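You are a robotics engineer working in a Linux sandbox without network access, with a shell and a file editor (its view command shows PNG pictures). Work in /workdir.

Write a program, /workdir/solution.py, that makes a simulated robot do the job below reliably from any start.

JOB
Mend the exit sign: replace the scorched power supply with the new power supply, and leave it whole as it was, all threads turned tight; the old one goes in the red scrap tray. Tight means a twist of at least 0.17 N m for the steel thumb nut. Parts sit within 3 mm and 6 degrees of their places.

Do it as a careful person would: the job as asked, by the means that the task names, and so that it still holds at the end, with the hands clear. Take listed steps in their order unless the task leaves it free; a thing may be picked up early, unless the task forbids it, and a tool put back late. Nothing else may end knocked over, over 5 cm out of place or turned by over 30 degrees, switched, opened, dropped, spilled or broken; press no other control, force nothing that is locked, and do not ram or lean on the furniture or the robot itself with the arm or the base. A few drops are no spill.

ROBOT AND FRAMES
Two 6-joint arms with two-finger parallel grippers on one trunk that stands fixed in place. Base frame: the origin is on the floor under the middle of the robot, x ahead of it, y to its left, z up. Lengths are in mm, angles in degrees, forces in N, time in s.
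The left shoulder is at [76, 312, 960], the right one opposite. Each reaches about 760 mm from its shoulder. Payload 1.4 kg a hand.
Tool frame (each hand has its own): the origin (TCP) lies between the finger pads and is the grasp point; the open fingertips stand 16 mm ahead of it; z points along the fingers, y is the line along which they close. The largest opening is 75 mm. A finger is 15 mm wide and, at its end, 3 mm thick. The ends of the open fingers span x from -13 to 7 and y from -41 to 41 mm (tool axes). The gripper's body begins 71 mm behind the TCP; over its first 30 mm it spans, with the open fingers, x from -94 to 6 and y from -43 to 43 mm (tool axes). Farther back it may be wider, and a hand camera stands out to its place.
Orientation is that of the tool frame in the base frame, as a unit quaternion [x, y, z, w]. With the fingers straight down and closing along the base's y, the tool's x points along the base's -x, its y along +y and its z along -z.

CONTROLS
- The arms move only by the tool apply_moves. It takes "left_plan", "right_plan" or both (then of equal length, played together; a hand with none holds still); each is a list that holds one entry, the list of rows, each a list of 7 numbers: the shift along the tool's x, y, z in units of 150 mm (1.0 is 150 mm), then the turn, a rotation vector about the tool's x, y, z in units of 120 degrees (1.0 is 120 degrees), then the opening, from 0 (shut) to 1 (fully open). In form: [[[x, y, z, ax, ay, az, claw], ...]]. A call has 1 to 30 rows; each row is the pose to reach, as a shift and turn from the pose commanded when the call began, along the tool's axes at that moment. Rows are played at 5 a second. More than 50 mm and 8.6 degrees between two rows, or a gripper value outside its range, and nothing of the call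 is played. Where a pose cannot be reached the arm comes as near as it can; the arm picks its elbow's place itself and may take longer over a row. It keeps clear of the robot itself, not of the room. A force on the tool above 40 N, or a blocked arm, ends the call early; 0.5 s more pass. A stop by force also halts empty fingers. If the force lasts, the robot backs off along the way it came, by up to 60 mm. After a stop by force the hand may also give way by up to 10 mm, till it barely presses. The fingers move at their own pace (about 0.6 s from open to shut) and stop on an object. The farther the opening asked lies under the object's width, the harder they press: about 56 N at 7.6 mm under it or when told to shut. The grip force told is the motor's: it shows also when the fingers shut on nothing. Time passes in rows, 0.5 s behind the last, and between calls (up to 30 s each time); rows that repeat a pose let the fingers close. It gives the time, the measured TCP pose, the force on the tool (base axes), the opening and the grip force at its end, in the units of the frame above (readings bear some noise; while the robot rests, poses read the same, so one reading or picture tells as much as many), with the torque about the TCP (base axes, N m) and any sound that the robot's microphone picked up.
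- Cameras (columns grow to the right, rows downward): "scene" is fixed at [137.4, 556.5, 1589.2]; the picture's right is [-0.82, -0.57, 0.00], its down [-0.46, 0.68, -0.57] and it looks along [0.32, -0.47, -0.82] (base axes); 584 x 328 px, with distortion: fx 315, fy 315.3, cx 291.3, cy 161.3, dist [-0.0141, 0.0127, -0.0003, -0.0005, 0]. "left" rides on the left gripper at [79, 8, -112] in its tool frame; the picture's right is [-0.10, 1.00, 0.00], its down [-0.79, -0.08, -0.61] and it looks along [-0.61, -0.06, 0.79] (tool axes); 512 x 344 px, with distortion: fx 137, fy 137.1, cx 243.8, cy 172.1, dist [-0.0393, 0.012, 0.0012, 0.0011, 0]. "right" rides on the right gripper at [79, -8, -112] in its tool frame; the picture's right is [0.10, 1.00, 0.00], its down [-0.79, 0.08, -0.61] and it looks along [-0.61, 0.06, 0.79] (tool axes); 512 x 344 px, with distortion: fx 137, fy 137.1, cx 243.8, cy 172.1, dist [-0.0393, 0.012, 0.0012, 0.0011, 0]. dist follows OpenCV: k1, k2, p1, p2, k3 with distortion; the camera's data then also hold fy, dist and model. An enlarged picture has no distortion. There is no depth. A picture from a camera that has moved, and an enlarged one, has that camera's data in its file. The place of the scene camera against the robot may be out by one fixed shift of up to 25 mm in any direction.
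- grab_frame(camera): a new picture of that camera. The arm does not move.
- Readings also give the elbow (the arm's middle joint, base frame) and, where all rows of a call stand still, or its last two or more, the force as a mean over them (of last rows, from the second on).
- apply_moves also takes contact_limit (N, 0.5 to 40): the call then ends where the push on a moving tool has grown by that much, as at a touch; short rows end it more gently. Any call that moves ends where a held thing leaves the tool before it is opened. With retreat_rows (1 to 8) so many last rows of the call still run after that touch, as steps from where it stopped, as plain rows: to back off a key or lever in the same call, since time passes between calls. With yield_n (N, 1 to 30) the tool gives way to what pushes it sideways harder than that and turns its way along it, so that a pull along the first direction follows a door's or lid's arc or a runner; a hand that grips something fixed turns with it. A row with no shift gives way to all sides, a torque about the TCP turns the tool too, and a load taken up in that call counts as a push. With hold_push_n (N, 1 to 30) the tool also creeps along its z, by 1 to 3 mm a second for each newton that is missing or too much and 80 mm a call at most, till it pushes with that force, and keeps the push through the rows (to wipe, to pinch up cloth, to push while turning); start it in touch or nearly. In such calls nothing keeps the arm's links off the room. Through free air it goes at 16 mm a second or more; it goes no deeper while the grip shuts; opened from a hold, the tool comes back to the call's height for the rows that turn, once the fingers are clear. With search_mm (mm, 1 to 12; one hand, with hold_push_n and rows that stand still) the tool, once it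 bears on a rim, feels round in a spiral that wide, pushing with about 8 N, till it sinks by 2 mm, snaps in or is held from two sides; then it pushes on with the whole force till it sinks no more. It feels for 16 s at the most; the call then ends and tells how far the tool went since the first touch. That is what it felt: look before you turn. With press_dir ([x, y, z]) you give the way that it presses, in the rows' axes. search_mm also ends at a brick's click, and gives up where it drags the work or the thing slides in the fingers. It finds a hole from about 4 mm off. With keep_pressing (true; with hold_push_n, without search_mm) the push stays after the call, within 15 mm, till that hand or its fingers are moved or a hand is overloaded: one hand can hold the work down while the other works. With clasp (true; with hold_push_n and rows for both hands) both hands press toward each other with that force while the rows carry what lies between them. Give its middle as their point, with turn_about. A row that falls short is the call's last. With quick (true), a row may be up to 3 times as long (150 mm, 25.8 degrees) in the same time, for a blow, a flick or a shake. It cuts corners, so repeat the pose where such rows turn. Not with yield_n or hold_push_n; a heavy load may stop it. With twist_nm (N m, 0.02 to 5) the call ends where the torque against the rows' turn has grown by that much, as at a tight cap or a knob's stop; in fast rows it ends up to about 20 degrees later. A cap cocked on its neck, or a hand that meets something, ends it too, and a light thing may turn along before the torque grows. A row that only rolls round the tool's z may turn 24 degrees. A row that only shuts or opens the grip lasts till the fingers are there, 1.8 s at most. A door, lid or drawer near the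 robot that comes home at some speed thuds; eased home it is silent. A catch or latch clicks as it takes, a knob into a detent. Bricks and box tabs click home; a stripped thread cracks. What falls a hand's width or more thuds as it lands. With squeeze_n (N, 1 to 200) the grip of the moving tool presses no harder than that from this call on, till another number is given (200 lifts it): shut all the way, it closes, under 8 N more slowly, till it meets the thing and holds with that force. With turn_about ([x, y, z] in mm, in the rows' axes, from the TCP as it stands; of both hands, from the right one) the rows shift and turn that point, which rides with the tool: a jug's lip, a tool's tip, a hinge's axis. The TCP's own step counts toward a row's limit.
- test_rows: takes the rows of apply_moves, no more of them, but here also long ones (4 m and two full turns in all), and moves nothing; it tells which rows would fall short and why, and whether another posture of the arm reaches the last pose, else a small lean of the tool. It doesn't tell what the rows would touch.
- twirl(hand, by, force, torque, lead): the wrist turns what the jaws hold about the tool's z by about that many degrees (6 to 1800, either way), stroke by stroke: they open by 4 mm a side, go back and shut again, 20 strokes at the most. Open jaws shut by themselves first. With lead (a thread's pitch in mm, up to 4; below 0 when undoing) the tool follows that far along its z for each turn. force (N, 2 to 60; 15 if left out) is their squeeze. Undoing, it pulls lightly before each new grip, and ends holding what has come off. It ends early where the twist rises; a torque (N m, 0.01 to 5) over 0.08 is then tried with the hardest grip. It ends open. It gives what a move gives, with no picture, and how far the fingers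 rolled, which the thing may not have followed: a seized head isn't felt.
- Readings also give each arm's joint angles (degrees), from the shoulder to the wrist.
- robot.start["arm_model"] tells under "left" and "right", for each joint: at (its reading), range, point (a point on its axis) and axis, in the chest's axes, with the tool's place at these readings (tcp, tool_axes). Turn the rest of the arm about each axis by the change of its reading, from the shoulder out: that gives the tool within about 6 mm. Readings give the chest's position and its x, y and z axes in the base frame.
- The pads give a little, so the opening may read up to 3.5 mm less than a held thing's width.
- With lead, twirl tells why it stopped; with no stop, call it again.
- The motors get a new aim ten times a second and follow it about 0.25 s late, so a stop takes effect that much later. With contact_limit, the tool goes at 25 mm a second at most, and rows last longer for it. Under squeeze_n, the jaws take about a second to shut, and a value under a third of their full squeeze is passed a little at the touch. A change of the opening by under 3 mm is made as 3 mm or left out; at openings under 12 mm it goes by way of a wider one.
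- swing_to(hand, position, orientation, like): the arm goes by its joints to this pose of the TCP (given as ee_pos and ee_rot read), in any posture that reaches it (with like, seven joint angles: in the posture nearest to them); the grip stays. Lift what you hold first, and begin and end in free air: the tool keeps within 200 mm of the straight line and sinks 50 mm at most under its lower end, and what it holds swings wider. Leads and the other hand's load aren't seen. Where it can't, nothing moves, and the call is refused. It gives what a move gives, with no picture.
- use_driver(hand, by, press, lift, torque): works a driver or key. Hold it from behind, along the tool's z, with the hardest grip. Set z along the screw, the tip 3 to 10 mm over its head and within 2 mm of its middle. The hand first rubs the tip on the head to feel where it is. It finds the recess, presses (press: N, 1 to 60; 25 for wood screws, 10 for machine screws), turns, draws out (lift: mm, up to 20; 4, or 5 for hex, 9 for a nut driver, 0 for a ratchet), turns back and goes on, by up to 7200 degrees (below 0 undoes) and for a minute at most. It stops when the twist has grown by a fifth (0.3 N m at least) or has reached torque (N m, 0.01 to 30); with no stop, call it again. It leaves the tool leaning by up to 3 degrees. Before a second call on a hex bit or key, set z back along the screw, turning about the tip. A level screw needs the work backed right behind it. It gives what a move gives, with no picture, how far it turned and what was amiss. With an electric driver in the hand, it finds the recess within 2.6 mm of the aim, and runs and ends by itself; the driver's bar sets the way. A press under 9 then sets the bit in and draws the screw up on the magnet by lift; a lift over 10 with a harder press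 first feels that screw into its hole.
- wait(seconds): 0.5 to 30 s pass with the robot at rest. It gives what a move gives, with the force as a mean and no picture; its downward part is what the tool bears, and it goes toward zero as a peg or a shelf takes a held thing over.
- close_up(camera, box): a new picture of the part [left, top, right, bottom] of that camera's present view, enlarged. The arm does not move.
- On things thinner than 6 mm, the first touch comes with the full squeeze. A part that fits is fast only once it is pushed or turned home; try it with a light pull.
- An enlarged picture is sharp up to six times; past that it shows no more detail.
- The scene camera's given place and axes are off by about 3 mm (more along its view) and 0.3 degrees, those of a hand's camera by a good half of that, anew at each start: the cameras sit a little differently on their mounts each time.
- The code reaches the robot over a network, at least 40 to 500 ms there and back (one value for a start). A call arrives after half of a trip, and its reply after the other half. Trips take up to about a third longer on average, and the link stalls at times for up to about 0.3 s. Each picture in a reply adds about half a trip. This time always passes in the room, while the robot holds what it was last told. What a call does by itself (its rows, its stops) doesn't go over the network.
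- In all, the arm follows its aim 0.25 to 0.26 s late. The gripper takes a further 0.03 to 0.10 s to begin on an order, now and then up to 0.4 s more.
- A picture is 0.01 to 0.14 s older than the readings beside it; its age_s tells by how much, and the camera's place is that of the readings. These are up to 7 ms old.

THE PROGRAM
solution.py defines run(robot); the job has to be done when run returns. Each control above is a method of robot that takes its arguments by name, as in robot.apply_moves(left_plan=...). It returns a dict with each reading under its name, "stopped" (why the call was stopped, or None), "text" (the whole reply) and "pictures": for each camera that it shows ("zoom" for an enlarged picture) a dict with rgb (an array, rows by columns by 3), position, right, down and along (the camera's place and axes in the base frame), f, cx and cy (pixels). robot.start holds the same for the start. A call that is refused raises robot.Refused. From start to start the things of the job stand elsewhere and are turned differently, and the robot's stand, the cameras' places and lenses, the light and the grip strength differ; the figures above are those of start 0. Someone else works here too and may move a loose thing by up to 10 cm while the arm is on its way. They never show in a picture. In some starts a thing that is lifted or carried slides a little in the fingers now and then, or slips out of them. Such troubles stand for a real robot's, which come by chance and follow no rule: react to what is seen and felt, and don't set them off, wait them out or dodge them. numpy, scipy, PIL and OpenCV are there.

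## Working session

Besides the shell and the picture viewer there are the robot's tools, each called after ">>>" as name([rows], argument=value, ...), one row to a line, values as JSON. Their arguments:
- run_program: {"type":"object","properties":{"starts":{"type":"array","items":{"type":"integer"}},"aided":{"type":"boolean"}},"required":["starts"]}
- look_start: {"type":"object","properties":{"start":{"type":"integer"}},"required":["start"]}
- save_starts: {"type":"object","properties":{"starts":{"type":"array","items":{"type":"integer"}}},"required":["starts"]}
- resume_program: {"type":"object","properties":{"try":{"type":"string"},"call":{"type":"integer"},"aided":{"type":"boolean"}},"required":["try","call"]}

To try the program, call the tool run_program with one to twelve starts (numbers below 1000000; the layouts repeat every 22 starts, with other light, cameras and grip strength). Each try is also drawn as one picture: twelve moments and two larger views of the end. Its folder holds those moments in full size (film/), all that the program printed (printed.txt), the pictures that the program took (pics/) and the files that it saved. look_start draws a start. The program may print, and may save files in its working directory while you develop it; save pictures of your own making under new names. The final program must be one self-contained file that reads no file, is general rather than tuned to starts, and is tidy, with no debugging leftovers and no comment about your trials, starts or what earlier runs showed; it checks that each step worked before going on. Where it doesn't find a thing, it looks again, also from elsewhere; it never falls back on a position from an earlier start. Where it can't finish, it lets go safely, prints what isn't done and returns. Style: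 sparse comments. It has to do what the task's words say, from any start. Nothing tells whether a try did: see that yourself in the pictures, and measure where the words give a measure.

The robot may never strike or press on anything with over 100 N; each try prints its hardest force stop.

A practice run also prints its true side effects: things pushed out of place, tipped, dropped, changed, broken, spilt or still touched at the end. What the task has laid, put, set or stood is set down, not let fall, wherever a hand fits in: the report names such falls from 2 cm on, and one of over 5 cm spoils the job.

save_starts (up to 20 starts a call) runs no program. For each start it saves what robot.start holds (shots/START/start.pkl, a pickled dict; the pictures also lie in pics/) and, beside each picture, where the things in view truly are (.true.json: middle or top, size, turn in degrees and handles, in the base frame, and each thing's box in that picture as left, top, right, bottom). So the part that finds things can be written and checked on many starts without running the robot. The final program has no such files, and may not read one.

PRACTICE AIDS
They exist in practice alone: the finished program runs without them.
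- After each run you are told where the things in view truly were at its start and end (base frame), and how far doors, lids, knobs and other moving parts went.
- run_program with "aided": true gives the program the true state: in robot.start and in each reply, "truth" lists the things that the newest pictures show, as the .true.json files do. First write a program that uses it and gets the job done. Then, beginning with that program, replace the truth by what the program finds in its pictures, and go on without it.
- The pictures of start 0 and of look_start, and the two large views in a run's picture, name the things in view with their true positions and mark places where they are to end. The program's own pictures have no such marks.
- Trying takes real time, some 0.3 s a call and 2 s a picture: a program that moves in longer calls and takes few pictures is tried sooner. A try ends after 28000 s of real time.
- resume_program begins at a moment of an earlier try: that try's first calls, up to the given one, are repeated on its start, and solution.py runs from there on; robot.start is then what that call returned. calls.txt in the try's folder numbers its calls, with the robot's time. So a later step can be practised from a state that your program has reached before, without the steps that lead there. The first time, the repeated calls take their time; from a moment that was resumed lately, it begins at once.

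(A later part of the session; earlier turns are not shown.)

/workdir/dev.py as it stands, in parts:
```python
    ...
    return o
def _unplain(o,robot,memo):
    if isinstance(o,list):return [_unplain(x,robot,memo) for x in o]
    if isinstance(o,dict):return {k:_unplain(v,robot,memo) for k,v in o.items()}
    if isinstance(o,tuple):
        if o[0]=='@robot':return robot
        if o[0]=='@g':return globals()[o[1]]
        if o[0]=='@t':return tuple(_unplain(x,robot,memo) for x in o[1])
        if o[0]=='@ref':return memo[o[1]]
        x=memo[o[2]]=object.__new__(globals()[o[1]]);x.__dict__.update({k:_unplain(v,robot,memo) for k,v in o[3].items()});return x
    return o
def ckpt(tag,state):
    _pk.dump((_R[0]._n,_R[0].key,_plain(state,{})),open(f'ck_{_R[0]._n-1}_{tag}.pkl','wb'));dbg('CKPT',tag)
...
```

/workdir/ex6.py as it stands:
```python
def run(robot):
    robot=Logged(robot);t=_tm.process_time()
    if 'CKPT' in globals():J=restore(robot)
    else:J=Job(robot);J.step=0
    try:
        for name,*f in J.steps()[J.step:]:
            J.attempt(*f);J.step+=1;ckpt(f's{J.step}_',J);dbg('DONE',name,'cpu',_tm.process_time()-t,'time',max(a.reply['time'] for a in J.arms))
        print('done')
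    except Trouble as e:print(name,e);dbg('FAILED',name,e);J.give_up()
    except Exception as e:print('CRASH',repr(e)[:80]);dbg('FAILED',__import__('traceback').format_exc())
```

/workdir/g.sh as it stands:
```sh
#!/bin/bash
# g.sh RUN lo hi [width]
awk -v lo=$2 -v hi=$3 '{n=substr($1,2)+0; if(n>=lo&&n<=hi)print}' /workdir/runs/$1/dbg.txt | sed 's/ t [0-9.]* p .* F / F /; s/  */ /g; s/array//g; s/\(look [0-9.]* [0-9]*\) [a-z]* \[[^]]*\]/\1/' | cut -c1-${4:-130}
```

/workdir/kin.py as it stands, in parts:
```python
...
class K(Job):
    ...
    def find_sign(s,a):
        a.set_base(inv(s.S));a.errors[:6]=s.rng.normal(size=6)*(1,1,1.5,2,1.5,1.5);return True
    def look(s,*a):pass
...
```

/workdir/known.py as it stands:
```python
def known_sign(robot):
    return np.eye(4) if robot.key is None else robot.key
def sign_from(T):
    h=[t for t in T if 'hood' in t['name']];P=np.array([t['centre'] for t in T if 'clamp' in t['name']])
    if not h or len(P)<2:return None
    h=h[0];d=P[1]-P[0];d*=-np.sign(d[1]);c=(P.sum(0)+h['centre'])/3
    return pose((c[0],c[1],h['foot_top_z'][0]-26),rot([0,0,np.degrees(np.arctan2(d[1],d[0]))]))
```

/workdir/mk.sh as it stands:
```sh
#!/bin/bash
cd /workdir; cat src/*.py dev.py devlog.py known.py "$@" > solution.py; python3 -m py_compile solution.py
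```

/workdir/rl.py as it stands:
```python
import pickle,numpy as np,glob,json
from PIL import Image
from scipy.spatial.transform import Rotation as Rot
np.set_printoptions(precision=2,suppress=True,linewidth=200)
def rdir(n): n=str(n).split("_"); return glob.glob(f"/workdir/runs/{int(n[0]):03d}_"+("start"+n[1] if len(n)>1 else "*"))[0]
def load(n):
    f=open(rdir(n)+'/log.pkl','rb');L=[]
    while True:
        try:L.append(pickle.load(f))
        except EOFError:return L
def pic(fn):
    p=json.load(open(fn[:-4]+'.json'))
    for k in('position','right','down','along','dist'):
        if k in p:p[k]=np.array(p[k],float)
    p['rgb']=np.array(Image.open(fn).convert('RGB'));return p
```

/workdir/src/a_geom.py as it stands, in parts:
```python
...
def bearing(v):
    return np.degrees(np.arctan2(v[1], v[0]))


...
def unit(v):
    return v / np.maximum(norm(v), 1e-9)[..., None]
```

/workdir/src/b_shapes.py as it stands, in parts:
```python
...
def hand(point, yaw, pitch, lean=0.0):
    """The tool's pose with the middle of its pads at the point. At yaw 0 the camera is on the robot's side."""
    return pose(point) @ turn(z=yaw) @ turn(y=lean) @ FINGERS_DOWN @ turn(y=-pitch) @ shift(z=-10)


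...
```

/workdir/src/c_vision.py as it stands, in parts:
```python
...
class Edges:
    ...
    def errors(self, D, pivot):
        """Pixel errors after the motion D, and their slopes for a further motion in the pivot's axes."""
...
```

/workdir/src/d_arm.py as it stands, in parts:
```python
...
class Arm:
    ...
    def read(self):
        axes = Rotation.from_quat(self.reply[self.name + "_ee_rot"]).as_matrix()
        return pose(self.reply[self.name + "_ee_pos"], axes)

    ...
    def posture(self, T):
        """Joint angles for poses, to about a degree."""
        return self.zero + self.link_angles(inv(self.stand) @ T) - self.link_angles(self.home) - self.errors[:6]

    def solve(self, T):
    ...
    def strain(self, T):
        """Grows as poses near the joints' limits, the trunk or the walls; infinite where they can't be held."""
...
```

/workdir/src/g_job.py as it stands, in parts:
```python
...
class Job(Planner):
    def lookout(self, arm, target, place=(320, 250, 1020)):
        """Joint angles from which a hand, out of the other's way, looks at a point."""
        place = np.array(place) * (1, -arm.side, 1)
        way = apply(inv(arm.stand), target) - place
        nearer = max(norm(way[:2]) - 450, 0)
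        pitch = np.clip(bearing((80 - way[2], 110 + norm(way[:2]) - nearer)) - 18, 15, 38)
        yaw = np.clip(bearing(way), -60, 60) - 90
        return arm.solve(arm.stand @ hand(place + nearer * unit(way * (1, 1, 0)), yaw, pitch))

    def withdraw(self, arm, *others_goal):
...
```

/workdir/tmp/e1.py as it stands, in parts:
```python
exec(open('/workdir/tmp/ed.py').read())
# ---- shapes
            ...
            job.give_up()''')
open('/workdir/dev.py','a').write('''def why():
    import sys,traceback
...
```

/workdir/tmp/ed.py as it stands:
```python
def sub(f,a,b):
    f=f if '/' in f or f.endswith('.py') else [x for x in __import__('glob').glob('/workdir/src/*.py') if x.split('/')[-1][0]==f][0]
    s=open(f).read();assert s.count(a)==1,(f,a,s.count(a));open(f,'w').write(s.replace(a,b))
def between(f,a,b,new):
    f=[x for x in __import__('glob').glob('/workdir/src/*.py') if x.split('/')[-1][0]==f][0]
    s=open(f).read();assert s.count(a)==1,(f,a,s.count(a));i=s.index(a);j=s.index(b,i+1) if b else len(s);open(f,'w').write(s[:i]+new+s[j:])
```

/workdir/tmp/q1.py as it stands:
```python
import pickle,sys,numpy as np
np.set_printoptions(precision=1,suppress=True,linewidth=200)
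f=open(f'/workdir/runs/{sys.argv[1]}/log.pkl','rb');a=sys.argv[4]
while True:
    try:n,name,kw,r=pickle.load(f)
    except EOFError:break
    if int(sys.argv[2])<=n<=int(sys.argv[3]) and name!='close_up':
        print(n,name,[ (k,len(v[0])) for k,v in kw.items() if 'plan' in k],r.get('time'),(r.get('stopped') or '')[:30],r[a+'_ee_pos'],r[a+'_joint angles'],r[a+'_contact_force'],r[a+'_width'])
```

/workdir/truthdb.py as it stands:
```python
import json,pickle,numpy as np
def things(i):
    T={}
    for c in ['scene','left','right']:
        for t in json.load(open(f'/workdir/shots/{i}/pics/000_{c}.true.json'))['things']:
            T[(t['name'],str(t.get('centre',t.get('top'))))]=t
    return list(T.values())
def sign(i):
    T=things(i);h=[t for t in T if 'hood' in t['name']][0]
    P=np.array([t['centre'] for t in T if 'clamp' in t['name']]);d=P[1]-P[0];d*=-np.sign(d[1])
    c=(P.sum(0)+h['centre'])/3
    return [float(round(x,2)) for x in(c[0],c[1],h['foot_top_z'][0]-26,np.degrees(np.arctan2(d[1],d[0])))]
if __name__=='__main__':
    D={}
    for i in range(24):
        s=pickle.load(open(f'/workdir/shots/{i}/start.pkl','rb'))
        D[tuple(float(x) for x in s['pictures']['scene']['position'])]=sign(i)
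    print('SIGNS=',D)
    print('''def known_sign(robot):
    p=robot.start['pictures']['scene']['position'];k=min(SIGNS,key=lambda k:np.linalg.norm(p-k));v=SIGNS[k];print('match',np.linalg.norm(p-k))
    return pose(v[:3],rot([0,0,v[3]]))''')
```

```bash
cd /workdir && cat tmp/off.py | head -30; cat tmp/real.py | head -30; ls runs/042_start101 | head -30; cat ck.py
```

```text
import sys,time;sys.path.insert(0,'/workdir')
from truthdb import *;from dv import *
def dbg(*a):print(*a)
def snap(*a,**k):pass
for f in sorted(glob.glob('/workdir/src/*.py')):exec(open(f).read())
class FakeRobot:
    Refused=KeyError
    def __init__(s,i):s.start=pickle.load(open(f'/workdir/shots/{i}/start.pkl','rb'))
def signT(i):
    s=sign(i);return pose(s[:3],rot([0,0,s[3]]))
PLAIN=BENCH[:1]
exec(open('/workdir/tmp/off.py').read())
def dbg(*a):pass
def real_chart(d):
    im=cv2.imread(sorted(glob.glob(d+'/chart_*'),key=lambda f:int(f.split('_')[-2]))[0])[::-1].transpose(1,0,2)
    bare=im[...,1]>0;return bare,(widen(np.float32(im[...,2]>0),3)>0)&~bare
def setup(d):
    i=int(d.split('start')[1])%22;J=Job(FakeRobot(i));S=signT(i)
    for a in J.arms:a.set_base(inv(S));a.walls=np.array([531,212.])
    for t in things(i):
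        if 'centre' not in t or 'yaw' not in t:continue
        T=inv(S)@pose(t['centre'])@turn(z=t['yaw']);T[2,3]=0
        if t['name']=='new power supply':J.new.T,J.new.found=T,True
        if t['name']=='red scrap tray':J.tray.T,J.tray.found=T@turn(z=90),True
    J.bare,m=real_chart(d);J.clutter=guess_heights(m);return J
calls.txt
chart_24_survey.png
ck_118_s3_.pkl
ck_24_s1_.pkl
ck_73_s2_.pkl
dbg.txt
film
film.png
fits.pkl
log.pkl
pics
printed.txt
solution.py
import sys,glob,base64,zlib
from rl import rdir
f=glob.glob(rdir(sys.argv[1])+f'/ck_*{sys.argv[2]}*.pkl')[0]
open('/workdir/solution.py','a').write('\nCKPT=%r\n'%base64.b64encode(zlib.compress(open(f,'rb').read())).decode());print(f)
```

```bash
cd /workdir && cat > tmp/st.py <<'E'
# load a checkpoint offline: J=load('042_start101','s3')
exec(open('/workdir/tmp/off.py').read())
import pickle as _pk
_s=open('/workdir/dev.py').read();exec(_s[_s.index('def _unplain'):_s.index('def ckpt')])
np.set_printoptions(precision=1,suppress=True,linewidth=200)
def load(run,tag):
    n,key,s=_pk.load(open(glob.glob(f'/workdir/runs/{run}/ck_*_{tag}_.pkl')[0],'rb'));return _unplain(s,None,{})
E
cat > tmp/q2.py <<'E'
exec(open('/workdir/tmp/st.py').read())
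J=load('042_start101','s3')
for a in J.arms:
    print(a.name,a.limits.T,a.errors[:6])
    sv=a.solve;a.solve=lambda T:(print(a.posture(T),a.strain(T)),sv(T))[1]
    try:print(J.lookout(a,(170*a.side,-20,0)))
    except Trouble as e:print(e)
import glob
for d in sorted(glob.glob('/workdir/runs/04[0-2]*')):
    try:J=load(d.split('/')[-1],'s3')
    except Exception:continue
    out=[]
    for a in J.arms:
        a.solve=lambda T,a=a:T
        T=J.lookout(a,(170*a.side,-20,0));q=a.posture(T);out+=[np.minimum(q-a.limits[:,0],a.limits[:,1]-q).round(),a.strain(T).round()]
    print(d[-11:],*out)
E
python3 tmp/q2.py
```

```text
left [[-146.   -86.    27.8  -86.     4.  -116. ]
 [ 171.   116.   173.    86.   176.   116. ]] [-0.4  0.8  0.2 -0.2  1.5 -4.9]
[ -1.8 -18.9 111.9  62.4  58.  -44.1] 0.0
[ -1.9 -19.  111.9  62.4  58.  -44.2]
right [[-146.   -86.    27.8  -86.     4.  -116. ]
 [ 171.   116.   173.    86.   176.   116. ]] [-0.5 -0.9  0.4 -4.3 -2.  -3.7]
[ 13.3  -1.7  94.2  87.1 108.3  75.7] inf
a pose is out of the right arm's reach
040_start58 [158.  77.  72.  18.  83. 100.] 0.0 [152.  71.  67.  19.  72.  86.] 0.0
040_start61 [145.  70.  63.  24.  55.  66.] 0.0 [158.  84.  67.   2.  72.  46.] inf
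040_start62 [158.  76.  71.  20.  81.  94.] 0.0 [151.  71.  65.  24.  68.  83.] 0.0
040_start64 [157.  72.  67.  23.  85. 114.] 0.0 [154.  75.  69.  21.  75.  87.] 0.0
040_start65 [157.  74.  69.  22.  83. 116.] 0.0 [156.  77.  73.  19.  74.  96.] 0.0
040_start66 [158.  78.  73.  19.  82.  95.] 0.0 [151.  72.  67.  19.  69.  79.] 0.0
040_start67 [157.  75.  70.  13.  85. 114.] 0.0 [154.  73.  67.  23.  75.  91.] 0.0
040_start68 [158.  76.  71.  21.  81. 103.] 0.0 [152.  72.  67.  19.  71.  83.] 0.0
040_start74 [156.  79.  72.  19.  83.  98.] 0.0 [155.  74.  69.  17.  76.  98.] 0.0
041_start62 [158.  76.  70.  20.  81.  95.] 0.0 [151.  71.  65.  24.  68.  83.] 0.0
041_start67 [157.  75.  70.  13.  85. 115.] 0.0 [154.  72.  67.  23.  75.  92.] 0.0
041_start71 [154.  73.  68.  22.  75.  93.] 0.0 [157.  77.  71.  20.  86. 114.] 0.0
42_start100 [157.  81.  69.  16.  83. 100.] 0.0 [153.  75.  70.  15.  72.  77.] 0.0
42_start101 [144.  67.  61.  24.  54.  72.] 0.0 [158.  84.  66.  -1.  68.  40.] inf
```

```bash
cd /workdir && cat > tmp/e2.py <<'E'
exec(open('/workdir/tmp/ed.py').read())
sub('g','''        yaw = np.clip(bearing(way), -60, 60) - 90
        return arm.solve(arm.stand @ hand(place + nearer * unit(way * (1, 1, 0)), yaw, pitch))
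''','''        place, yaw = place + nearer * unit(way * (1, 1, 0)), np.clip(bearing(way), -60, 60) - 90
        tools = np.array([arm.stand @ hand(place - (0, 0, 8 * k), yaw, pitch + 3 * k) for k in range(8)])
        return arm.solve(tools[(arm.strain(tools) + 2 * np.arange(8)).argmin()])
''')
E
python3 tmp/e2.py; cat > tmp/q2.py <<'E'
exec(open('/workdir/tmp/st.py').read())
E=[]
for d in sorted(glob.glob('/workdir/runs/04[0-2]*')+glob.glob('/workdir/runs/03[1-9]*')):
    try:J=load(d.split('/')[-1],'s3')
    except Exception:continue
    out=[]
    for a in J.arms:
        E.append(a.errors[:6]);a.walls=getattr(a,'walls',np.array([531,212.]))
        a.solve=lambda T,a=a:T
        T=J.lookout(a,(170*a.side,-20,0));q=a.posture(T);out+=[np.minimum(q-a.limits[:,0],a.limits[:,1]-q).round(),a.strain(T).round()]
    if int(d.split('start')[1])%22 in(13,17):print(d[-11:],*out)
print(len(E),np.std(E,0),np.abs(E).max(0))
E
python3 tmp/q2.py; tail -n +71 kin.py
```

```text
032_start57 [144.  67.  61.  24.  54.  72.] 0.0 [148.  81.  64.   9.  53.  30.] 3.0
040_start61 [145.  70.  63.  24.  55.  66.] 0.0 [153.  82.  70.   9.  63.  41.] 3.0
42_start101 [144.  67.  61.  24.  54.  72.] 0.0 [148.  81.  65.   9.  52.  31.] 3.0
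72 [0.3 0.3 0.4 2.5 1.4 2.3] [0.7 1.  1.1 5.6 3.3 5.1]
        s.bare=(FLOOR[...,1]>-212)&(widen(s.heights(),3)==0)&(FLOOR[...,0]>-385)&(FLOOR[...,1]<200)&(apply(s.S,FLOOR)[...,0]>130)
RETRIES=2
seed,move=int(sys.argv[1]),int(sys.argv[2])
for i in list(map(int,sys.argv[3:])) or range(22):
    t=time.time();LOG.clear();J=K(R(i));J.i,J.S,J.rng,J.move,J.rows,J.worst=i,signT(i),np.random.default_rng(seed*100+i),move,0,999;res='ok'
    try:
        for name,*f in J.steps():J.attempt(*f)
    except Trouble as e:res='FAILED '+name+str([f.name for f in __import__('traceback').extract_tb(e.__traceback__)[2:]])
    if 'cheapest' in res or "'plan'" in res:
        p=f[1] if len(f)>1 else J.new;cr=J.crowding(p)
        for a in J.arms:
            for yaw in(-90,90):print(a.name,yaw,[[(round(float(min(a.strain(T),99))),round(float(min(cr(T),9)))) for T in[p.T@turn(z=yaw)@hand((0,-p.grip_places[-1],p.grip_height),0,pi,le) for le in(-21,0,21)]] for pi in(-26,20,30,40)].__repr__().replace(' ',''))
    print(i,res,'cpu',round(time.time()-t),'rows',J.rows,'trunk',round(J.worst),'cost',round(max(a[2] for a in LOG if a[0]=='plan')) if any(a[0]=='plan' for a in LOG) else '','legs',sum(len(a[4]) for a in LOG if a[0]=='plan'),'zmax',round(max([a[2] for a in LOG if a[0]=='route']+[0])),list(dict.fromkeys(str(a[1]) for a in LOG if a[0]=='TROUBLE' and str(a[1]))),flush=True)
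```

```bash
cd /workdir && sed -i 's/\*(1,1,1.5,2,1.5,1.5)/*(.5,.5,.7,2.8,1.8,2.6)/' kin.py && ./mk.sh ex6.py && (setsid nohup sh -c 'python3 kin.py 11 1; python3 kin.py 12 2' > tmp/k1.txt 2>&1 &)
```

```text
(no output)
```

>>> run_program(starts=[101,102,103,104,105,106,107,108,109,110], aided=true)

```text
start 101: the program ran to its end; ended at 1372 s after 518 calls; force stops 0; side effects: none; picture: runs/043_start101/film.png
truly, at the start (base frame, mm): green sign hood middle [490.0, -260.0, 794.0], turned -131.0 degrees; black end clamp middle [574.0, -163.0, 796.0], turned -131.0 degrees; black end clamp middle [407.0, -357.0, 796.0], turned 49.0 degrees; new power supply middle [403.0, -126.0, 762.0], turned 169.0 degrees; steel thumb nut middle [578.0, -159.0, 824.0], turned -131.0 degrees; steel thumb nut middle [403.0, -362.0, 824.0], turned -131.0 degrees; scrap tray top [223.0, -408.0, 754.0], turned -112.0 degrees; red scrap tray middle [223.0, -408.0, 765.0], turned -112.0 degrees; exit sign leaflet middle [635.0, -309.0, 899.0], turned -130.0 degrees
truly, at the end (base frame, mm): green sign hood middle [490.0, -261.0, 794.0], turned -131.0 degrees; black end clamp middle [573.0, -164.0, 796.0], turned -130.0 degrees; black end clamp middle [406.0, -357.0, 796.0], turned 49.0 degrees; new power supply middle [490.0, -260.0, 783.0], turned -131.0 degrees; steel thumb nut middle [578.0, -159.0, 824.0], turned -121.0 degrees; steel thumb nut middle [403.0, -362.0, 824.0], turned -151.0 degrees; scorched power supply middle [221.0, -407.0, 766.0], turned -127.0 degrees; scrap tray top [223.0, -408.0, 754.0], turned -112.0 degrees; red scrap tray middle [223.0, -408.0, 765.0], turned -112.0 degrees; exit sign leaflet middle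 [635.0, -309.0, 899.0], turned -130.0 degrees
done

start 102: the program ran to its end; ended at 1226 s after 406 calls; force stops 0; side effects: none; picture: runs/043_start102/film.png
truly, at the start (base frame, mm): green sign hood middle [513.0, 90.0, 781.0], turned -86.0 degrees; black end clamp middle [505.0, 218.0, 784.0], turned -86.0 degrees; black end clamp middle [522.0, -37.0, 784.0], turned 94.0 degrees; new power supply middle [414.0, 292.0, 749.0], turned 40.0 degrees; steel thumb nut middle [504.0, 224.0, 812.0], turned -86.0 degrees; steel thumb nut middle [522.0, -43.0, 812.0], turned -86.0 degrees; scrap tray top [492.0, -197.0, 741.0], turned -107.0 degrees; blue plug lead middle [364.0, 514.0, 740.0]; red scrap tray middle [492.0, -197.0, 752.0], turned -107.0 degrees; red plug lead middle [356.0, 629.0, 740.0]; blue barrel plug middle [453.0, 487.0, 744.0], turned -86.0 degrees; blue barrel plug middle [448.0, 553.0, 744.0], turned -86.0 degrees; red barrel plug middle [445.0, 601.0, 744.0], turned -86.0 degrees; red barrel plug middle [441.0, 667.0, 744.0], turned -86.0 degrees; exit sign leaflet middle [659.0, 110.0, 886.0], turned -87.0 degrees
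truly, at the end (base frame, mm): green sign hood middle [513.0, 91.0, 781.0], turned -86.0 degrees; black end clamp middle [504.0, 219.0, 784.0], turned -87.0 degrees; black end clamp middle [521.0, -37.0, 784.0], turned 97.0 degrees; new power supply middle [513.0, 90.0, 770.0], turned -86.0 degrees; steel thumb nut middle [504.0, 224.0, 812.0], turned 164.0 degrees; steel thumb nut middle [522.0, -43.0, 812.0], turned 145.0 degrees; scorched power supply middle [488.0, -198.0, 753.0], turned 88.0 degrees; scrap tray top [492.0, -197.0, 741.0], turned -107.0 degrees; red scrap tray middle [492.0, -197.0, 752.0], turned -107.0 degrees; blue barrel plug middle [453.0, 487.0, 744.0], turned -86.0 degrees; blue plug lead middle [364.0, 514.0, 740.0]; exit sign leaflet middle [659.0, 110.0, 886.0], turned -87.0 degrees; blue barrel plug middle [448.0, 553.0, 744.0], turned -86.0 degrees
done

start 103: the program ran to its end; ended at 1356 s after 425 calls; force stops 0; side effects: none; picture: runs/043_start103/film.png
truly, at the start (base frame, mm): green sign hood middle [514.0, 83.0, 787.0], turned -85.0 degrees; black end clamp middle [503.0, 211.0, 790.0], turned -85.0 degrees; black end clamp middle [524.0, -45.0, 790.0], turned 95.0 degrees; new power supply middle [357.0, 85.0, 755.0], turned -24.0 degrees; steel thumb nut middle [503.0, 217.0, 818.0], turned -85.0 degrees; steel thumb nut middle [524.0, -51.0, 818.0], turned -85.0 degrees; scrap tray top [460.0, -173.0, 747.0], turned -107.0 degrees; exit sign leaflet middle [639.0, 193.0, 892.0], turned -82.0 degrees; red scrap tray middle [460.0, -173.0, 758.0], turned -107.0 degrees; blue barrel plug middle [448.0, 478.0, 750.0], turned -85.0 degrees; blue plug lead middle [358.0, 504.0, 746.0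]; blue barrel plug middle [442.0, 544.0, 750.0], turned -85.0 degrees
truly, at the end (base frame, mm): green sign hood middle [513.0, 83.0, 787.0], turned -85.0 degrees; black end clamp middle [502.0, 211.0, 790.0], turned -85.0 degrees; black end clamp middle [523.0, -44.0, 790.0], turned 95.0 degrees; new power supply middle [514.0, 83.0, 776.0], turned -85.0 degrees; steel thumb nut middle [503.0, 217.0, 818.0], turned 164.0 degrees; steel thumb nut middle [524.0, -51.0, 818.0], turned 78.0 degrees; scorched power supply middle [459.0, -175.0, 759.0], turned 73.0 degrees; scrap tray top [460.0, -173.0, 747.0], turned -107.0 degrees; red scrap tray middle [460.0, -173.0, 758.0], turned -107.0 degrees; exit sign leaflet middle [639.0, 193.0, 892.0], turned -82.0 degrees; blue plug lead middle [358.0, 504.0, 746.0]; blue barrel plug middle [448.0, 478.0, 750.0], turned -85.0 degrees; blue barrel plug middle [442.0, 544.0, 750.0], turned -85.0 degrees
done

start 104: the program ran to its end; ended at 1548 s after 532 calls; force stops 0; side effects: none; picture: runs/043_start104/film.png
truly, at the start (base frame, mm): green sign hood middle [499.0, 68.0, 785.0], turned -84.0 degrees; black end clamp middle [486.0, 195.0, 787.0], turned -84.0 degrees; black end clamp middle [513.0, -60.0, 787.0], turned 96.0 degrees; new power supply middle [501.0, 391.0, 753.0], turned 6.0 degrees; steel thumb nut middle [486.0, 201.0, 815.0], turned -84.0 degrees; steel thumb nut middle [513.0, -66.0, 815.0], turned -84.0 degrees; scrap tray top [469.0, -255.0, 745.0], turned -105.0 degrees; blue plug lead middle [335.0, 485.0, 744.0]; red plug lead middle [324.0, 600.0, 744.0]; blue barrel plug middle [425.0, 462.0, 748.0], turned -84.0 degrees; blue barrel plug middle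 [418.0, 527.0, 748.0], turned -84.0 degrees; red barrel plug middle [413.0, 576.0, 748.0], turned -84.0 degrees; red barrel plug middle [407.0, 642.0, 748.0], turned -84.0 degrees; red scrap tray middle [469.0, -255.0, 756.0], turned -105.0 degrees; exit sign leaflet middle [636.0, 20.0, 890.0], turned -87.0 degrees
truly, at the end (base frame, mm): green sign hood middle [499.0, 68.0, 785.0], turned -84.0 degrees; black end clamp middle [485.0, 196.0, 787.0], turned -84.0 degrees; black end clamp middle [512.0, -60.0, 787.0], turned 97.0 degrees; new power supply middle [499.0, 68.0, 774.0], turned -84.0 degrees; steel thumb nut middle [486.0, 201.0, 815.0], turned -124.0 degrees; steel thumb nut middle [513.0, -66.0, 815.0], turned -92.0 degrees; scorched power supply middle [466.0, -255.0, 757.0], turned -120.0 degrees; scrap tray top [469.0, -255.0, 745.0], turned -105.0 degrees; red scrap tray middle [469.0, -255.0, 756.0], turned -105.0 degrees; blue barrel plug middle [425.0, 462.0, 748.0], turned -84.0 degrees; blue plug lead middle [335.0, 485.0, 744.0]; blue barrel plug middle [418.0, 527.0, 748.0], turned -84.0 degrees; exit sign leaflet middle [636.0, 20.0, 890.0], turned -87.0 degrees
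done

start 105: the program ran to its end; ended at 1224 s after 417 calls; force stops 0; side effects: none; picture: runs/043_start105/film.png
truly, at the start (base frame, mm): green sign hood middle [474.0, -270.0, 788.0], turned -133.0 degrees; black end clamp middle [562.0, -177.0, 791.0], turned -133.0 degrees; black end clamp middle [386.0, -363.0, 791.0], turned 47.0 degrees; new power supply middle [495.0, -63.0, 756.0], turned -11.0 degrees; steel thumb nut middle [566.0, -172.0, 819.0], turned -133.0 degrees; steel thumb nut middle [382.0, -367.0, 819.0], turned -133.0 degrees; scrap tray top [234.0, -449.0, 748.0], turned -159.0 degrees; red scrap tray middle [234.0, -449.0, 759.0], turned -159.0 degrees; exit sign leaflet middle [606.0, -336.0, 893.0], turned -131.0 degrees
truly, at the end (base frame, mm): green sign hood middle [474.0, -270.0, 788.0], turned -133.0 degrees; black end clamp middle [562.0, -178.0, 791.0], turned -133.0 degrees; black end clamp middle [385.0, -363.0, 791.0], turned 46.0 degrees; new power supply middle [474.0, -270.0, 777.0], turned -134.0 degrees; steel thumb nut middle [566.0, -172.0, 819.0], turned 111.0 degrees; steel thumb nut middle [382.0, -367.0, 819.0], turned -159.0 degrees; scorched power supply middle [231.0, -448.0, 760.0], turned -129.0 degrees; scrap tray top [234.0, -449.0, 748.0], turned -159.0 degrees; exit sign leaflet middle [606.0, -336.0, 893.0], turned -131.0 degrees; red scrap tray middle [234.0, -449.0, 759.0], turned -159.0 degrees
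done

start 106: the program ran to its end; ended at 2225 s after 727 calls; force stops 0; side effects: none; picture: runs/043_start106/film.png
truly, at the start (base frame, mm): green sign hood middle [527.0, 93.0, 784.0], turned -88.0 degrees; black end clamp middle [522.0, 220.0, 786.0], turned -88.0 degrees; black end clamp middle [532.0, -35.0, 786.0], turned 92.0 degrees; new power supply middle [608.0, 331.0, 752.0], turned -102.0 degrees; steel thumb nut middle [522.0, 226.0, 814.0], turned -88.0 degrees; steel thumb nut middle [532.0, -41.0, 814.0], turned -88.0 degrees; scrap tray top [492.0, -184.0, 744.0], turned -78.0 degrees; blue plug lead middle [390.0, 520.0, 743.0]; red plug lead middle [386.0, 635.0, 743.0]; blue barrel plug middle [478.0, 490.0, 747.0], turned -88.0 degrees; blue barrel plug middle [475.0, 556.0, 747.0], turned -88.0 degrees; red scrap tray middle [492.0, -184.0, 755.0], turned -78.0 degrees; red barrel plug middle [474.0, 605.0, 747.0], turned -88.0 degrees; red barrel plug middle [471.0, 671.0, 747.0], turned -88.0 degrees; exit sign leaflet middle [671.0, 51.0, 889.0], turned -85.0 degrees
truly, at the end (base frame, mm): 
take off the hood the hood is not to be seen

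start 107: the program ran to its end; ended at 1326 s after 391 calls; force stops 0; side effects: none; picture: runs/043_start107/film.png
truly, at the start (base frame, mm): green sign hood middle [456.0, -200.0, 786.0], turned -129.0 degrees; black end clamp middle [536.0, -100.0, 788.0], turned -129.0 degrees; black end clamp middle [377.0, -300.0, 788.0], turned 51.0 degrees; new power supply middle [394.0, -146.0, 754.0], turned -121.0 degrees; steel thumb nut middle [540.0, -95.0, 816.0], turned -129.0 degrees; steel thumb nut middle [373.0, -304.0, 816.0], turned -129.0 degrees; scrap tray top [211.0, -407.0, 746.0], turned -153.0 degrees; exit sign leaflet middle [546.0, -321.0, 891.0], turned -127.0 degrees; red scrap tray middle [211.0, -407.0, 757.0], turned -153.0 degrees
truly, at the end (base frame, mm): green sign hood middle [457.0, -200.0, 786.0], turned -129.0 degrees; black end clamp middle [537.0, -101.0, 788.0], turned -129.0 degrees; black end clamp middle [377.0, -299.0, 788.0], turned 50.0 degrees; new power supply middle [456.0, -200.0, 775.0], turned -129.0 degrees; steel thumb nut middle [540.0, -95.0, 816.0], turned 177.0 degrees; steel thumb nut middle [373.0, -304.0, 816.0], turned -52.0 degrees; scorched power supply middle [215.0, -416.0, 758.0], turned -123.0 degrees; scrap tray top [211.0, -407.0, 746.0], turned -153.0 degrees; exit sign leaflet middle [546.0, -321.0, 891.0], turned -127.0 degrees; red scrap tray middle [211.0, -407.0, 757.0], turned -153.0 degrees
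done

start 108: the program ran to its end; ended at 1232 s after 395 calls; force stops 0; side effects: none; picture: runs/043_start108/film.png
truly, at the start (base frame, mm): green sign hood middle [531.0, 41.0, 793.0], turned -97.0 degrees; black end clamp middle [546.0, 168.0, 796.0], turned -97.0 degrees; black end clamp middle [516.0, -86.0, 796.0], turned 83.0 degrees; new power supply middle [428.0, 175.0, 761.0], turned -29.0 degrees; steel thumb nut middle [546.0, 174.0, 824.0], turned -97.0 degrees; steel thumb nut middle [516.0, -92.0, 824.0], turned -97.0 degrees; scrap tray top [406.0, -204.0, 753.0], turned -125.0 degrees; red scrap tray middle [406.0, -204.0, 764.0], turned -125.0 degrees; blue plug lead middle [461.0, 484.0, 753.0]; red plug lead middle [474.0, 599.0, 753.0]; blue barrel plug middle [543.0, 442.0, 756.0], turned -97.0 degrees; exit sign leaflet middle [670.0, -63.0, 899.0], turned -98.0 degrees; blue barrel plug middle [551.0, 507.0, 756.0], turned -97.0 degrees; red barrel plug middle [556.0, 556.0, 756.0], turned -97.0 degrees; red barrel plug middle [564.0, 621.0, 756.0], turned -97.0 degrees
truly, at the end (base frame, mm): green sign hood middle [531.0, 41.0, 793.0], turned -96.0 degrees; black end clamp middle [545.0, 169.0, 796.0], turned -96.0 degrees; black end clamp middle [516.0, -87.0, 796.0], turned 84.0 degrees; new power supply middle [531.0, 41.0, 783.0], turned -97.0 degrees; steel thumb nut middle [546.0, 174.0, 824.0], turned 160.0 degrees; steel thumb nut middle [516.0, -92.0, 824.0], turned -99.0 degrees; scorched power supply middle [405.0, -203.0, 765.0], turned -111.0 degrees; scrap tray top [406.0, -204.0, 753.0], turned -125.0 degrees; red scrap tray middle [406.0, -204.0, 764.0], turned -125.0 degrees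; blue plug lead middle [461.0, 484.0, 753.0]; blue barrel plug middle [543.0, 442.0, 756.0], turned -97.0 degrees; exit sign leaflet middle [670.0, -63.0, 899.0], turned -98.0 degrees; blue barrel plug middle [551.0, 507.0, 756.0], turned -97.0 degrees
done

start 109: the program ran to its end; ended at 1359 s after 402 calls; force stops 0; side effects: none; picture: runs/043_start109/film.png
truly, at the start (base frame, mm): green sign hood middle [502.0, 23.0, 784.0], turned -96.0 degrees; black end clamp middle [515.0, 150.0, 786.0], turned -96.0 degrees; black end clamp middle [488.0, -104.0, 786.0], turned 84.0 degrees; new power supply middle [381.0, 233.0, 752.0], turned -159.0 degrees; steel thumb nut middle [516.0, 156.0, 814.0], turned -96.0 degrees; steel thumb nut middle [487.0, -110.0, 814.0], turned -96.0 degrees; scrap tray top [390.0, -270.0, 744.0], turned -73.0 degrees; red scrap tray middle [390.0, -270.0, 755.0], turned -73.0 degrees; blue plug lead middle [428.0, 466.0, 743.0]; red plug lead middle [441.0, 581.0, 743.0]; blue barrel plug middle [511.0, 424.0, 747.0], turned -96.0 degrees; blue barrel plug middle [518.0, 490.0, 747.0], turned -96.0 degrees; red barrel plug middle [524.0, 538.0, 747.0], turned -96.0 degrees; exit sign leaflet middle [639.0, 10.0, 889.0], turned -91.0 degrees; red barrel plug middle [531.0, 604.0, 747.0], turned -96.0 degrees
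truly, at the end (base frame, mm): green sign hood middle [502.0, 23.0, 784.0], turned -96.0 degrees; black end clamp middle [515.0, 151.0, 786.0], turned -95.0 degrees; black end clamp middle [487.0, -105.0, 786.0], turned 84.0 degrees; new power supply middle [502.0, 23.0, 773.0], turned -96.0 degrees; steel thumb nut middle [516.0, 156.0, 814.0], turned 154.0 degrees; steel thumb nut middle [487.0, -110.0, 814.0], turned -121.0 degrees; scorched power supply middle [388.0, -271.0, 756.0], turned -103.0 degrees; scrap tray top [390.0, -270.0, 744.0], turned -73.0 degrees; red scrap tray middle [390.0, -270.0, 755.0], turned -73.0 degrees; blue plug lead middle [428.0, 466.0, 743.0]; blue barrel plug middle [511.0, 424.0, 747.0], turned -96.0 degrees; exit sign leaflet middle [639.0, 10.0, 889.0], turned -91.0 degrees; blue barrel plug middle [518.0, 490.0, 747.0], turned -96.0 degrees
done

start 110: the program ran to its end; ended at 1243 s after 411 calls; force stops 0; side effects: none; picture: runs/043_start110/film.png
truly, at the start (base frame, mm): green sign hood middle [508.0, 101.0, 789.0], turned -87.0 degrees; black end clamp middle [502.0, 229.0, 792.0], turned -87.0 degrees; black end clamp middle [513.0, -27.0, 792.0], turned 93.0 degrees; new power supply middle [473.0, 403.0, 757.0], turned -125.0 degrees; steel thumb nut middle [502.0, 235.0, 820.0], turned -87.0 degrees; steel thumb nut middle [514.0, -33.0, 820.0], turned -87.0 degrees; scrap tray top [523.0, -178.0, 749.0], turned -96.0 degrees; blue plug lead middle [368.0, 527.0, 748.0]; red plug lead middle [363.0, 643.0, 748.0]; blue barrel plug middle [456.0, 498.0, 752.0], turned -87.0 degrees; blue barrel plug middle [453.0, 564.0, 752.0], turned -87.0 degrees; red barrel plug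 middle [451.0, 613.0, 752.0], turned -87.0 degrees; red scrap tray middle [523.0, -178.0, 760.0], turned -96.0 degrees; red barrel plug middle [448.0, 679.0, 752.0], turned -87.0 degrees
truly, at the end (base frame, mm): green sign hood middle [507.0, 101.0, 789.0], turned -87.0 degrees; black end clamp middle [501.0, 229.0, 792.0], turned -88.0 degrees; black end clamp middle [512.0, -27.0, 792.0], turned 95.0 degrees; new power supply middle [508.0, 101.0, 778.0], turned -87.0 degrees; steel thumb nut middle [502.0, 235.0, 820.0], turned 149.0 degrees; steel thumb nut middle [514.0, -33.0, 820.0], turned -96.0 degrees; scorched power supply middle [521.0, -180.0, 761.0], turned 99.0 degrees; scrap tray top [523.0, -178.0, 749.0], turned -96.0 degrees; red scrap tray middle [523.0, -178.0, 760.0], turned -96.0 degrees; exit sign leaflet middle [658.0, 167.0, 894.0], turned -87.0 degrees; blue barrel plug middle [456.0, 498.0, 752.0], turned -87.0 degrees; blue plug lead middle [368.0, 527.0, 748.0]; blue barrel plug middle [453.0, 564.0, 752.0], turned -87.0 degrees
done
```

```bash
cd /workdir && python3 sm.py 043 | cut -c1-420; grep -vc ' ok ' tmp/k1.txt; grep -v ' ok ' tmp/k1.txt | cut -c1-260; wc -l tmp/k1.txt; grep -n "TROUBLE" runs/043_start106/dbg.txt | head -3
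```

```text
043_start101 taps 7 1 2 1 2 3 | seat 0.2 0.8 0.6 0.7 6.1 5.4 | fin 1.1 0.8 0.3 0.3 0.6 | tight 0.39 0.43 | push 10 18 26 32 | label 0.23 -0.16 -0.17 0.15 -0.18 -0.18 -0.22 | badlooks 0 | low 345:clamp0.01 347:clamp0.0 608:nut0.6
    [167]pop stopped in row 9 (right hand): the held thing left the t; [167]stopped in row 9 (right hand): the held thing left the tool; the comma; [197]stopped in row 15 (right hand): the held thing left the tool; [197]stopped in row 15 (right hand): the held thing left the tool; the comm; [238]snap; [273]the right end clamp is not where it was; [289]stopped in row 10 (right hand): the held thing left the tool; [289
043_start102 taps 3 2 1 3 1 3 | seat 0.2 1.2 0.7 0.8 5.9 6.3 | fin 1.1 0.7 1.4 0.8 0.7 | tight 0.38 0.36 | push 10 | label -0.18 -0.24 -0.19 -0.25 | badlooks 0 | low 216:nut0.5
    [157]pop; [194]snap
043_start103 taps 2 2 1 1 10 6 | seat 0.5 0.6 0.2 0.5 6.2 6.4 | fin 0.6 0.7 0.9 0.6 0.6 0.9 0.6 0.6 | tight 0.36 0.41 | push 10 18 | label -0.27 -0.2 -0.22 -0.2 | badlooks 0 | low 227:nut0.32 235:nut0.38
    [150]pop; [185]snap; [407]the left thumb nut does not sit in its place
043_start104 taps 1 1 1 1 3 6 | seat 0.3 1.0 0.8 0.2 5.8 6.7 | fin 0.6 0.6 0.7 0.7 0.5 | tight 0.42 0.43 | push 10 18 | label -0.11 -0.1 -0.1 -0.23 -0.26 -0.29 -0.23 -0.15 -0.28 -0.29 -0.19 -0.23 -0.19 | badlooks 2 | low
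    [153]a pose is out of the right arm's reach; [159]pop; [175]stopped in row 1 (left hand): the held thing left the tool; ; [175]stopped in row 1 (left hand): the held thing left the tool; the comman; [199]left hand out of reach, approached as far as the arm can; [230]the fingers do not get round the new supply; [262]stopped in row 16 (right hand): the held thing left the tool; [262]stopped in row 16 (right hand): 
043_start105 taps 3 1 1 1 2 4 | seat 0.1 0.6 0.5 0.8 5.8 5.7 | fin 0.7 1.0 0.6 0.4 0.4 | tight 0.41 0.36 | push 10 18 | label -0.12 -0.25 -0.23 -0.25 -0.22 -0.17 -0.24 | badlooks 0 | low 208:nut0.56
    [140]the right hand's way is blocked; [145]the right hand's way is blocked; [149]there is no way to move the hood; [166]pop; [203]snap
043_start106 taps | seat | fin | tight | push | label 0.3 | badlooks 0 | low 18734:hood0.11 18736:hood0.1
    [138]stopped in row 8 (left hand): the held thing left the tool; ; [138]stopped in row 8 (left hand): the held thing left the tool; the comman; [229]the hood is not to be seen; [319]the hood is not to be seen; [409]the hood is not to be seen; [499]the hood is not to be seen; [589]the hood is not to be seen; [635]the hood is not where it was; [725]the hood is not to be seen; [725]take off the hood the hood is not 
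043_start107 taps 1 1 1 1 2 1 | seat 0.2 1.3 0.6 1.1 6.5 6.2 | fin 0.9 1.1 1.4 0.5 0.9 | tight 0.5 0.41 | push 10 | label -0.26 -0.26 -0.21 -0.23 -0.24 -0.29 -0.24 | badlooks 0 | low
    [168]pop; [198]snap
043_start108 taps 4 1 1 1 4 1 | seat 0.1 0.9 0.8 0.5 6.2 6.5 | fin 0.9 1.0 1.9 0.6 0.8 | tight 0.37 0.38 | push 10 | label -0.16 -0.29 -0.25 -0.24 | badlooks 0 | low 204:nut0.56
    [149]pop; [175]snap; [308]stopped in row 9 (left hand): the held thing left the tool; ; [308]stopped in row 9 (left hand): the held thing left the tool; the comman
043_start109 taps 3 1 1 1 1 4 | seat 0.2 1.7 0.6 0.8 5.9 6.3 | fin 1.6 0.9 2.3 1.0 0.4 | tight 0.5 0.37 | push 10 | label 0.23 -0.19 -0.23 -0.21 -0.23 -0.24 -0.26 -0.26 | badlooks 0 | low
    [149]pop; [188]snap
043_start110 taps 2 1 2 1 4 2 | seat 0.2 0.7 0.5 0.5 5.9 6.2 | fin 0.4 0.7 0.6 0.5 0.3 | tight 0.36 0.37 | push 10 18 | label -0.25 -0.23 -0.16 -0.18 -0.14 -0.24 -0.26 | badlooks 0 | low
    [149]pop; [197]snap
1
bash: line 493: setsid: command not found
1 tmp/k1.txt
140:[138] TROUBLE stopped in row 8 (left hand): the held thing left the tool; the commanded pose is now the measured one
273:[229] TROUBLE the hood is not to be seen
406:[319] TROUBLE the hood is not to be seen
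```

View /workdir/runs/043_start106/film.png

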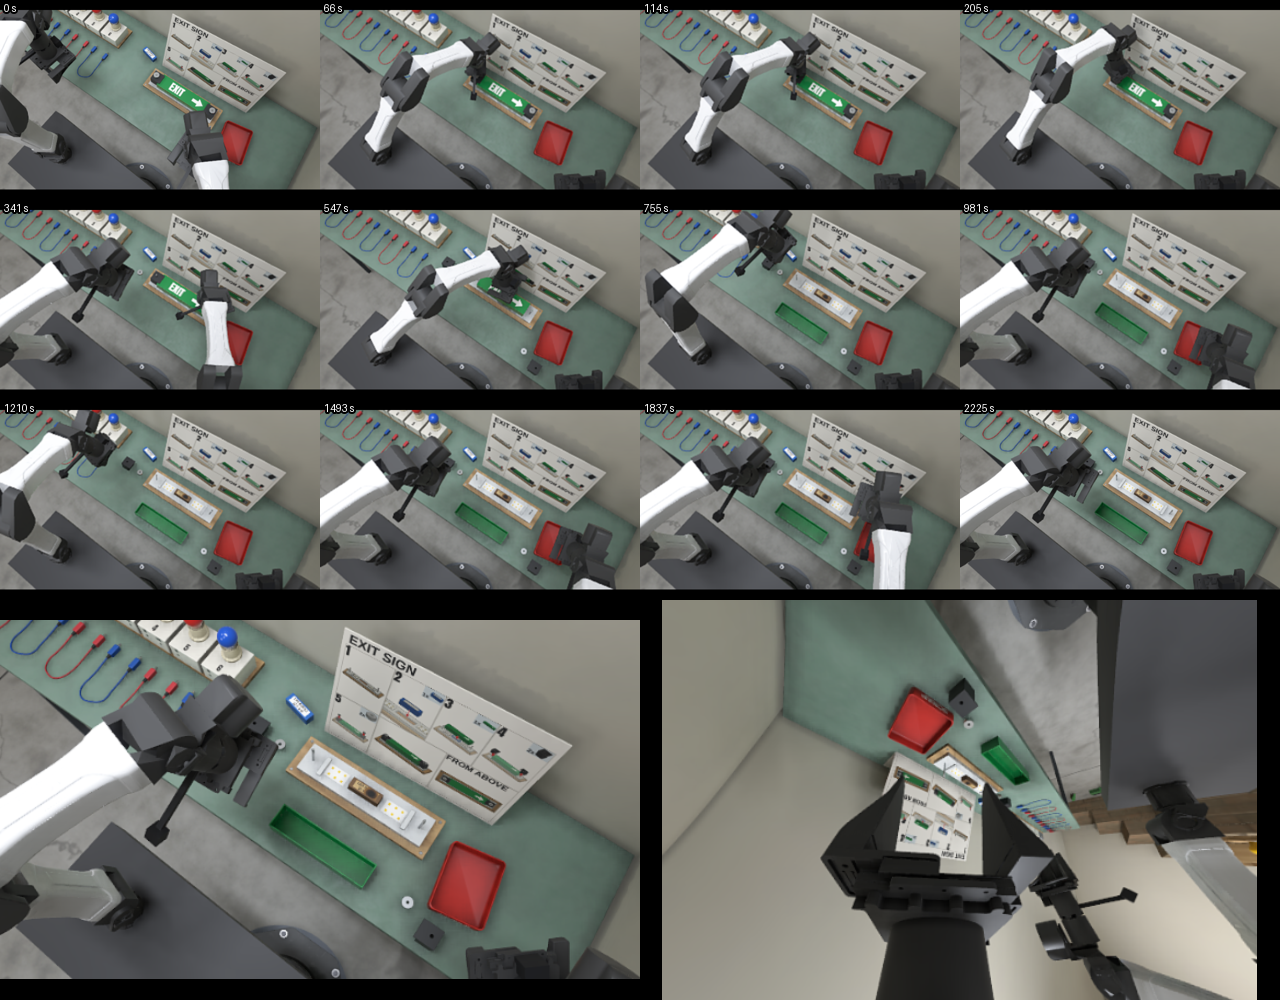

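```bash
cd /workdir; (nohup sh -c 'python3 kin.py 11 1' > tmp/k1.txt 2>&1 &) ; ./g.sh 043_start105 134 160 190 | grep -v " fit" | head -24; echo; ./g.sh 043_start104 149 156 190 | grep -v " fit" | head;  ./g.sh 043_start104 194 232 190 | grep -v " fit\|label" | head -32
```

```text
[136] reach hood [ 0.37 -0.27 3. ]
[138] reach hood [ 0.7 -1.2 1.82]
[140] TROUBLE the right hand's way is blocked
[144] plan hood 12.21 22 [('right', ([55., -0., 31.]), 35, ([-264., 18.]), -60, 30)]
[145] TROUBLE the right hand's way is blocked
[149] TROUBLE there is no way to move the hood
[153] plan hood 6.65 22 [('right', ([55., -0., 31.]), 35, ([-264., -102.]), -60, 30)]
[154] route inf 148.95 300 0
[156] arrived [-3.24 3.67 4.68 0.71 0.81 -0.17]
[158] down [ 1.55 -0.08 0.29 -0.15 -0.31 0.19] F [-1.0, 0.5, 2.8] T [0.0, 0.33, -0.05] w 55.7 30.5 
[160] CKPT s6_
[160] DONE take off the hood cpu 56.25 time 551.7
[160] plan scorched supply 0.51 22 [('right', ([ 3., -0., 26.]), 20, ([294., -52.]), 5, 95)]
[160] route inf 66.65 300 0

[150] reach scorched supply [1.13 0.07 1.95]
[153] TROUBLE a pose is out of the right arm's reach
[194] arrived [-2.3 -0.53 4.17 0.61 0.3 -0.23]
[194] route inf 123.73 300 0
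[196] arrived [ 2.62 2.35 4.81 0.53 -1.14 0.1 ]
[199] TROUBLE left hand out of reach, approached as far as the arm can
[202] route inf 69.76 300 0
[203] arrived [ 2.24 0.83 -2.82 -0.54 0.09 -0.06]
[204] route inf 285.27 300 0
[205] arrived [ 1.68 1.85 -4.66 -0.69 -0.32 0.24]
[211] rivals [(1.67, (90, 0, 0), 122), (1.66, (180, 0, 0), 122), (1.66, (180, 0, 0), -58)]
[211] find new supply [(1.0, (90, 0, 0), 365, ([ 227., -128., 0., -0., -0., 122.]))] [([227.3, -129.0, 12.0], 122, 90)]
[211] plan new supply 57.97 22 [('right', ([-21., 2., 22.]), 44, ([ 108., -162.]), 135, 45), ('right', ([-18., -0., 24.]), 20, ([ 223., -131.]), 135, 45)]
[211] route inf 57.5 300 0
[212] arrived [-0.54 0.52 2.18 0.43 -0.01 0.27]
[215] reach new supply [-2.18 3.38 -0.36]
[217] reach new supply [-1.97 3.18 -0.39]
[219] reach new supply [-1.95 3.09 -0.39]
[221] reach new supply [-2.06 3.29 -0.43]
[223] reach new supply [-1.89 3.23 -0.54]
[225] reach new supply [-1.74 3.21 -0.56]
[227] reach new supply [-1.7 3.27 -0.63]
[229] reach new supply [-1.66 3.11 -0.69]
[230] TROUBLE the fingers do not get round the new supply
```

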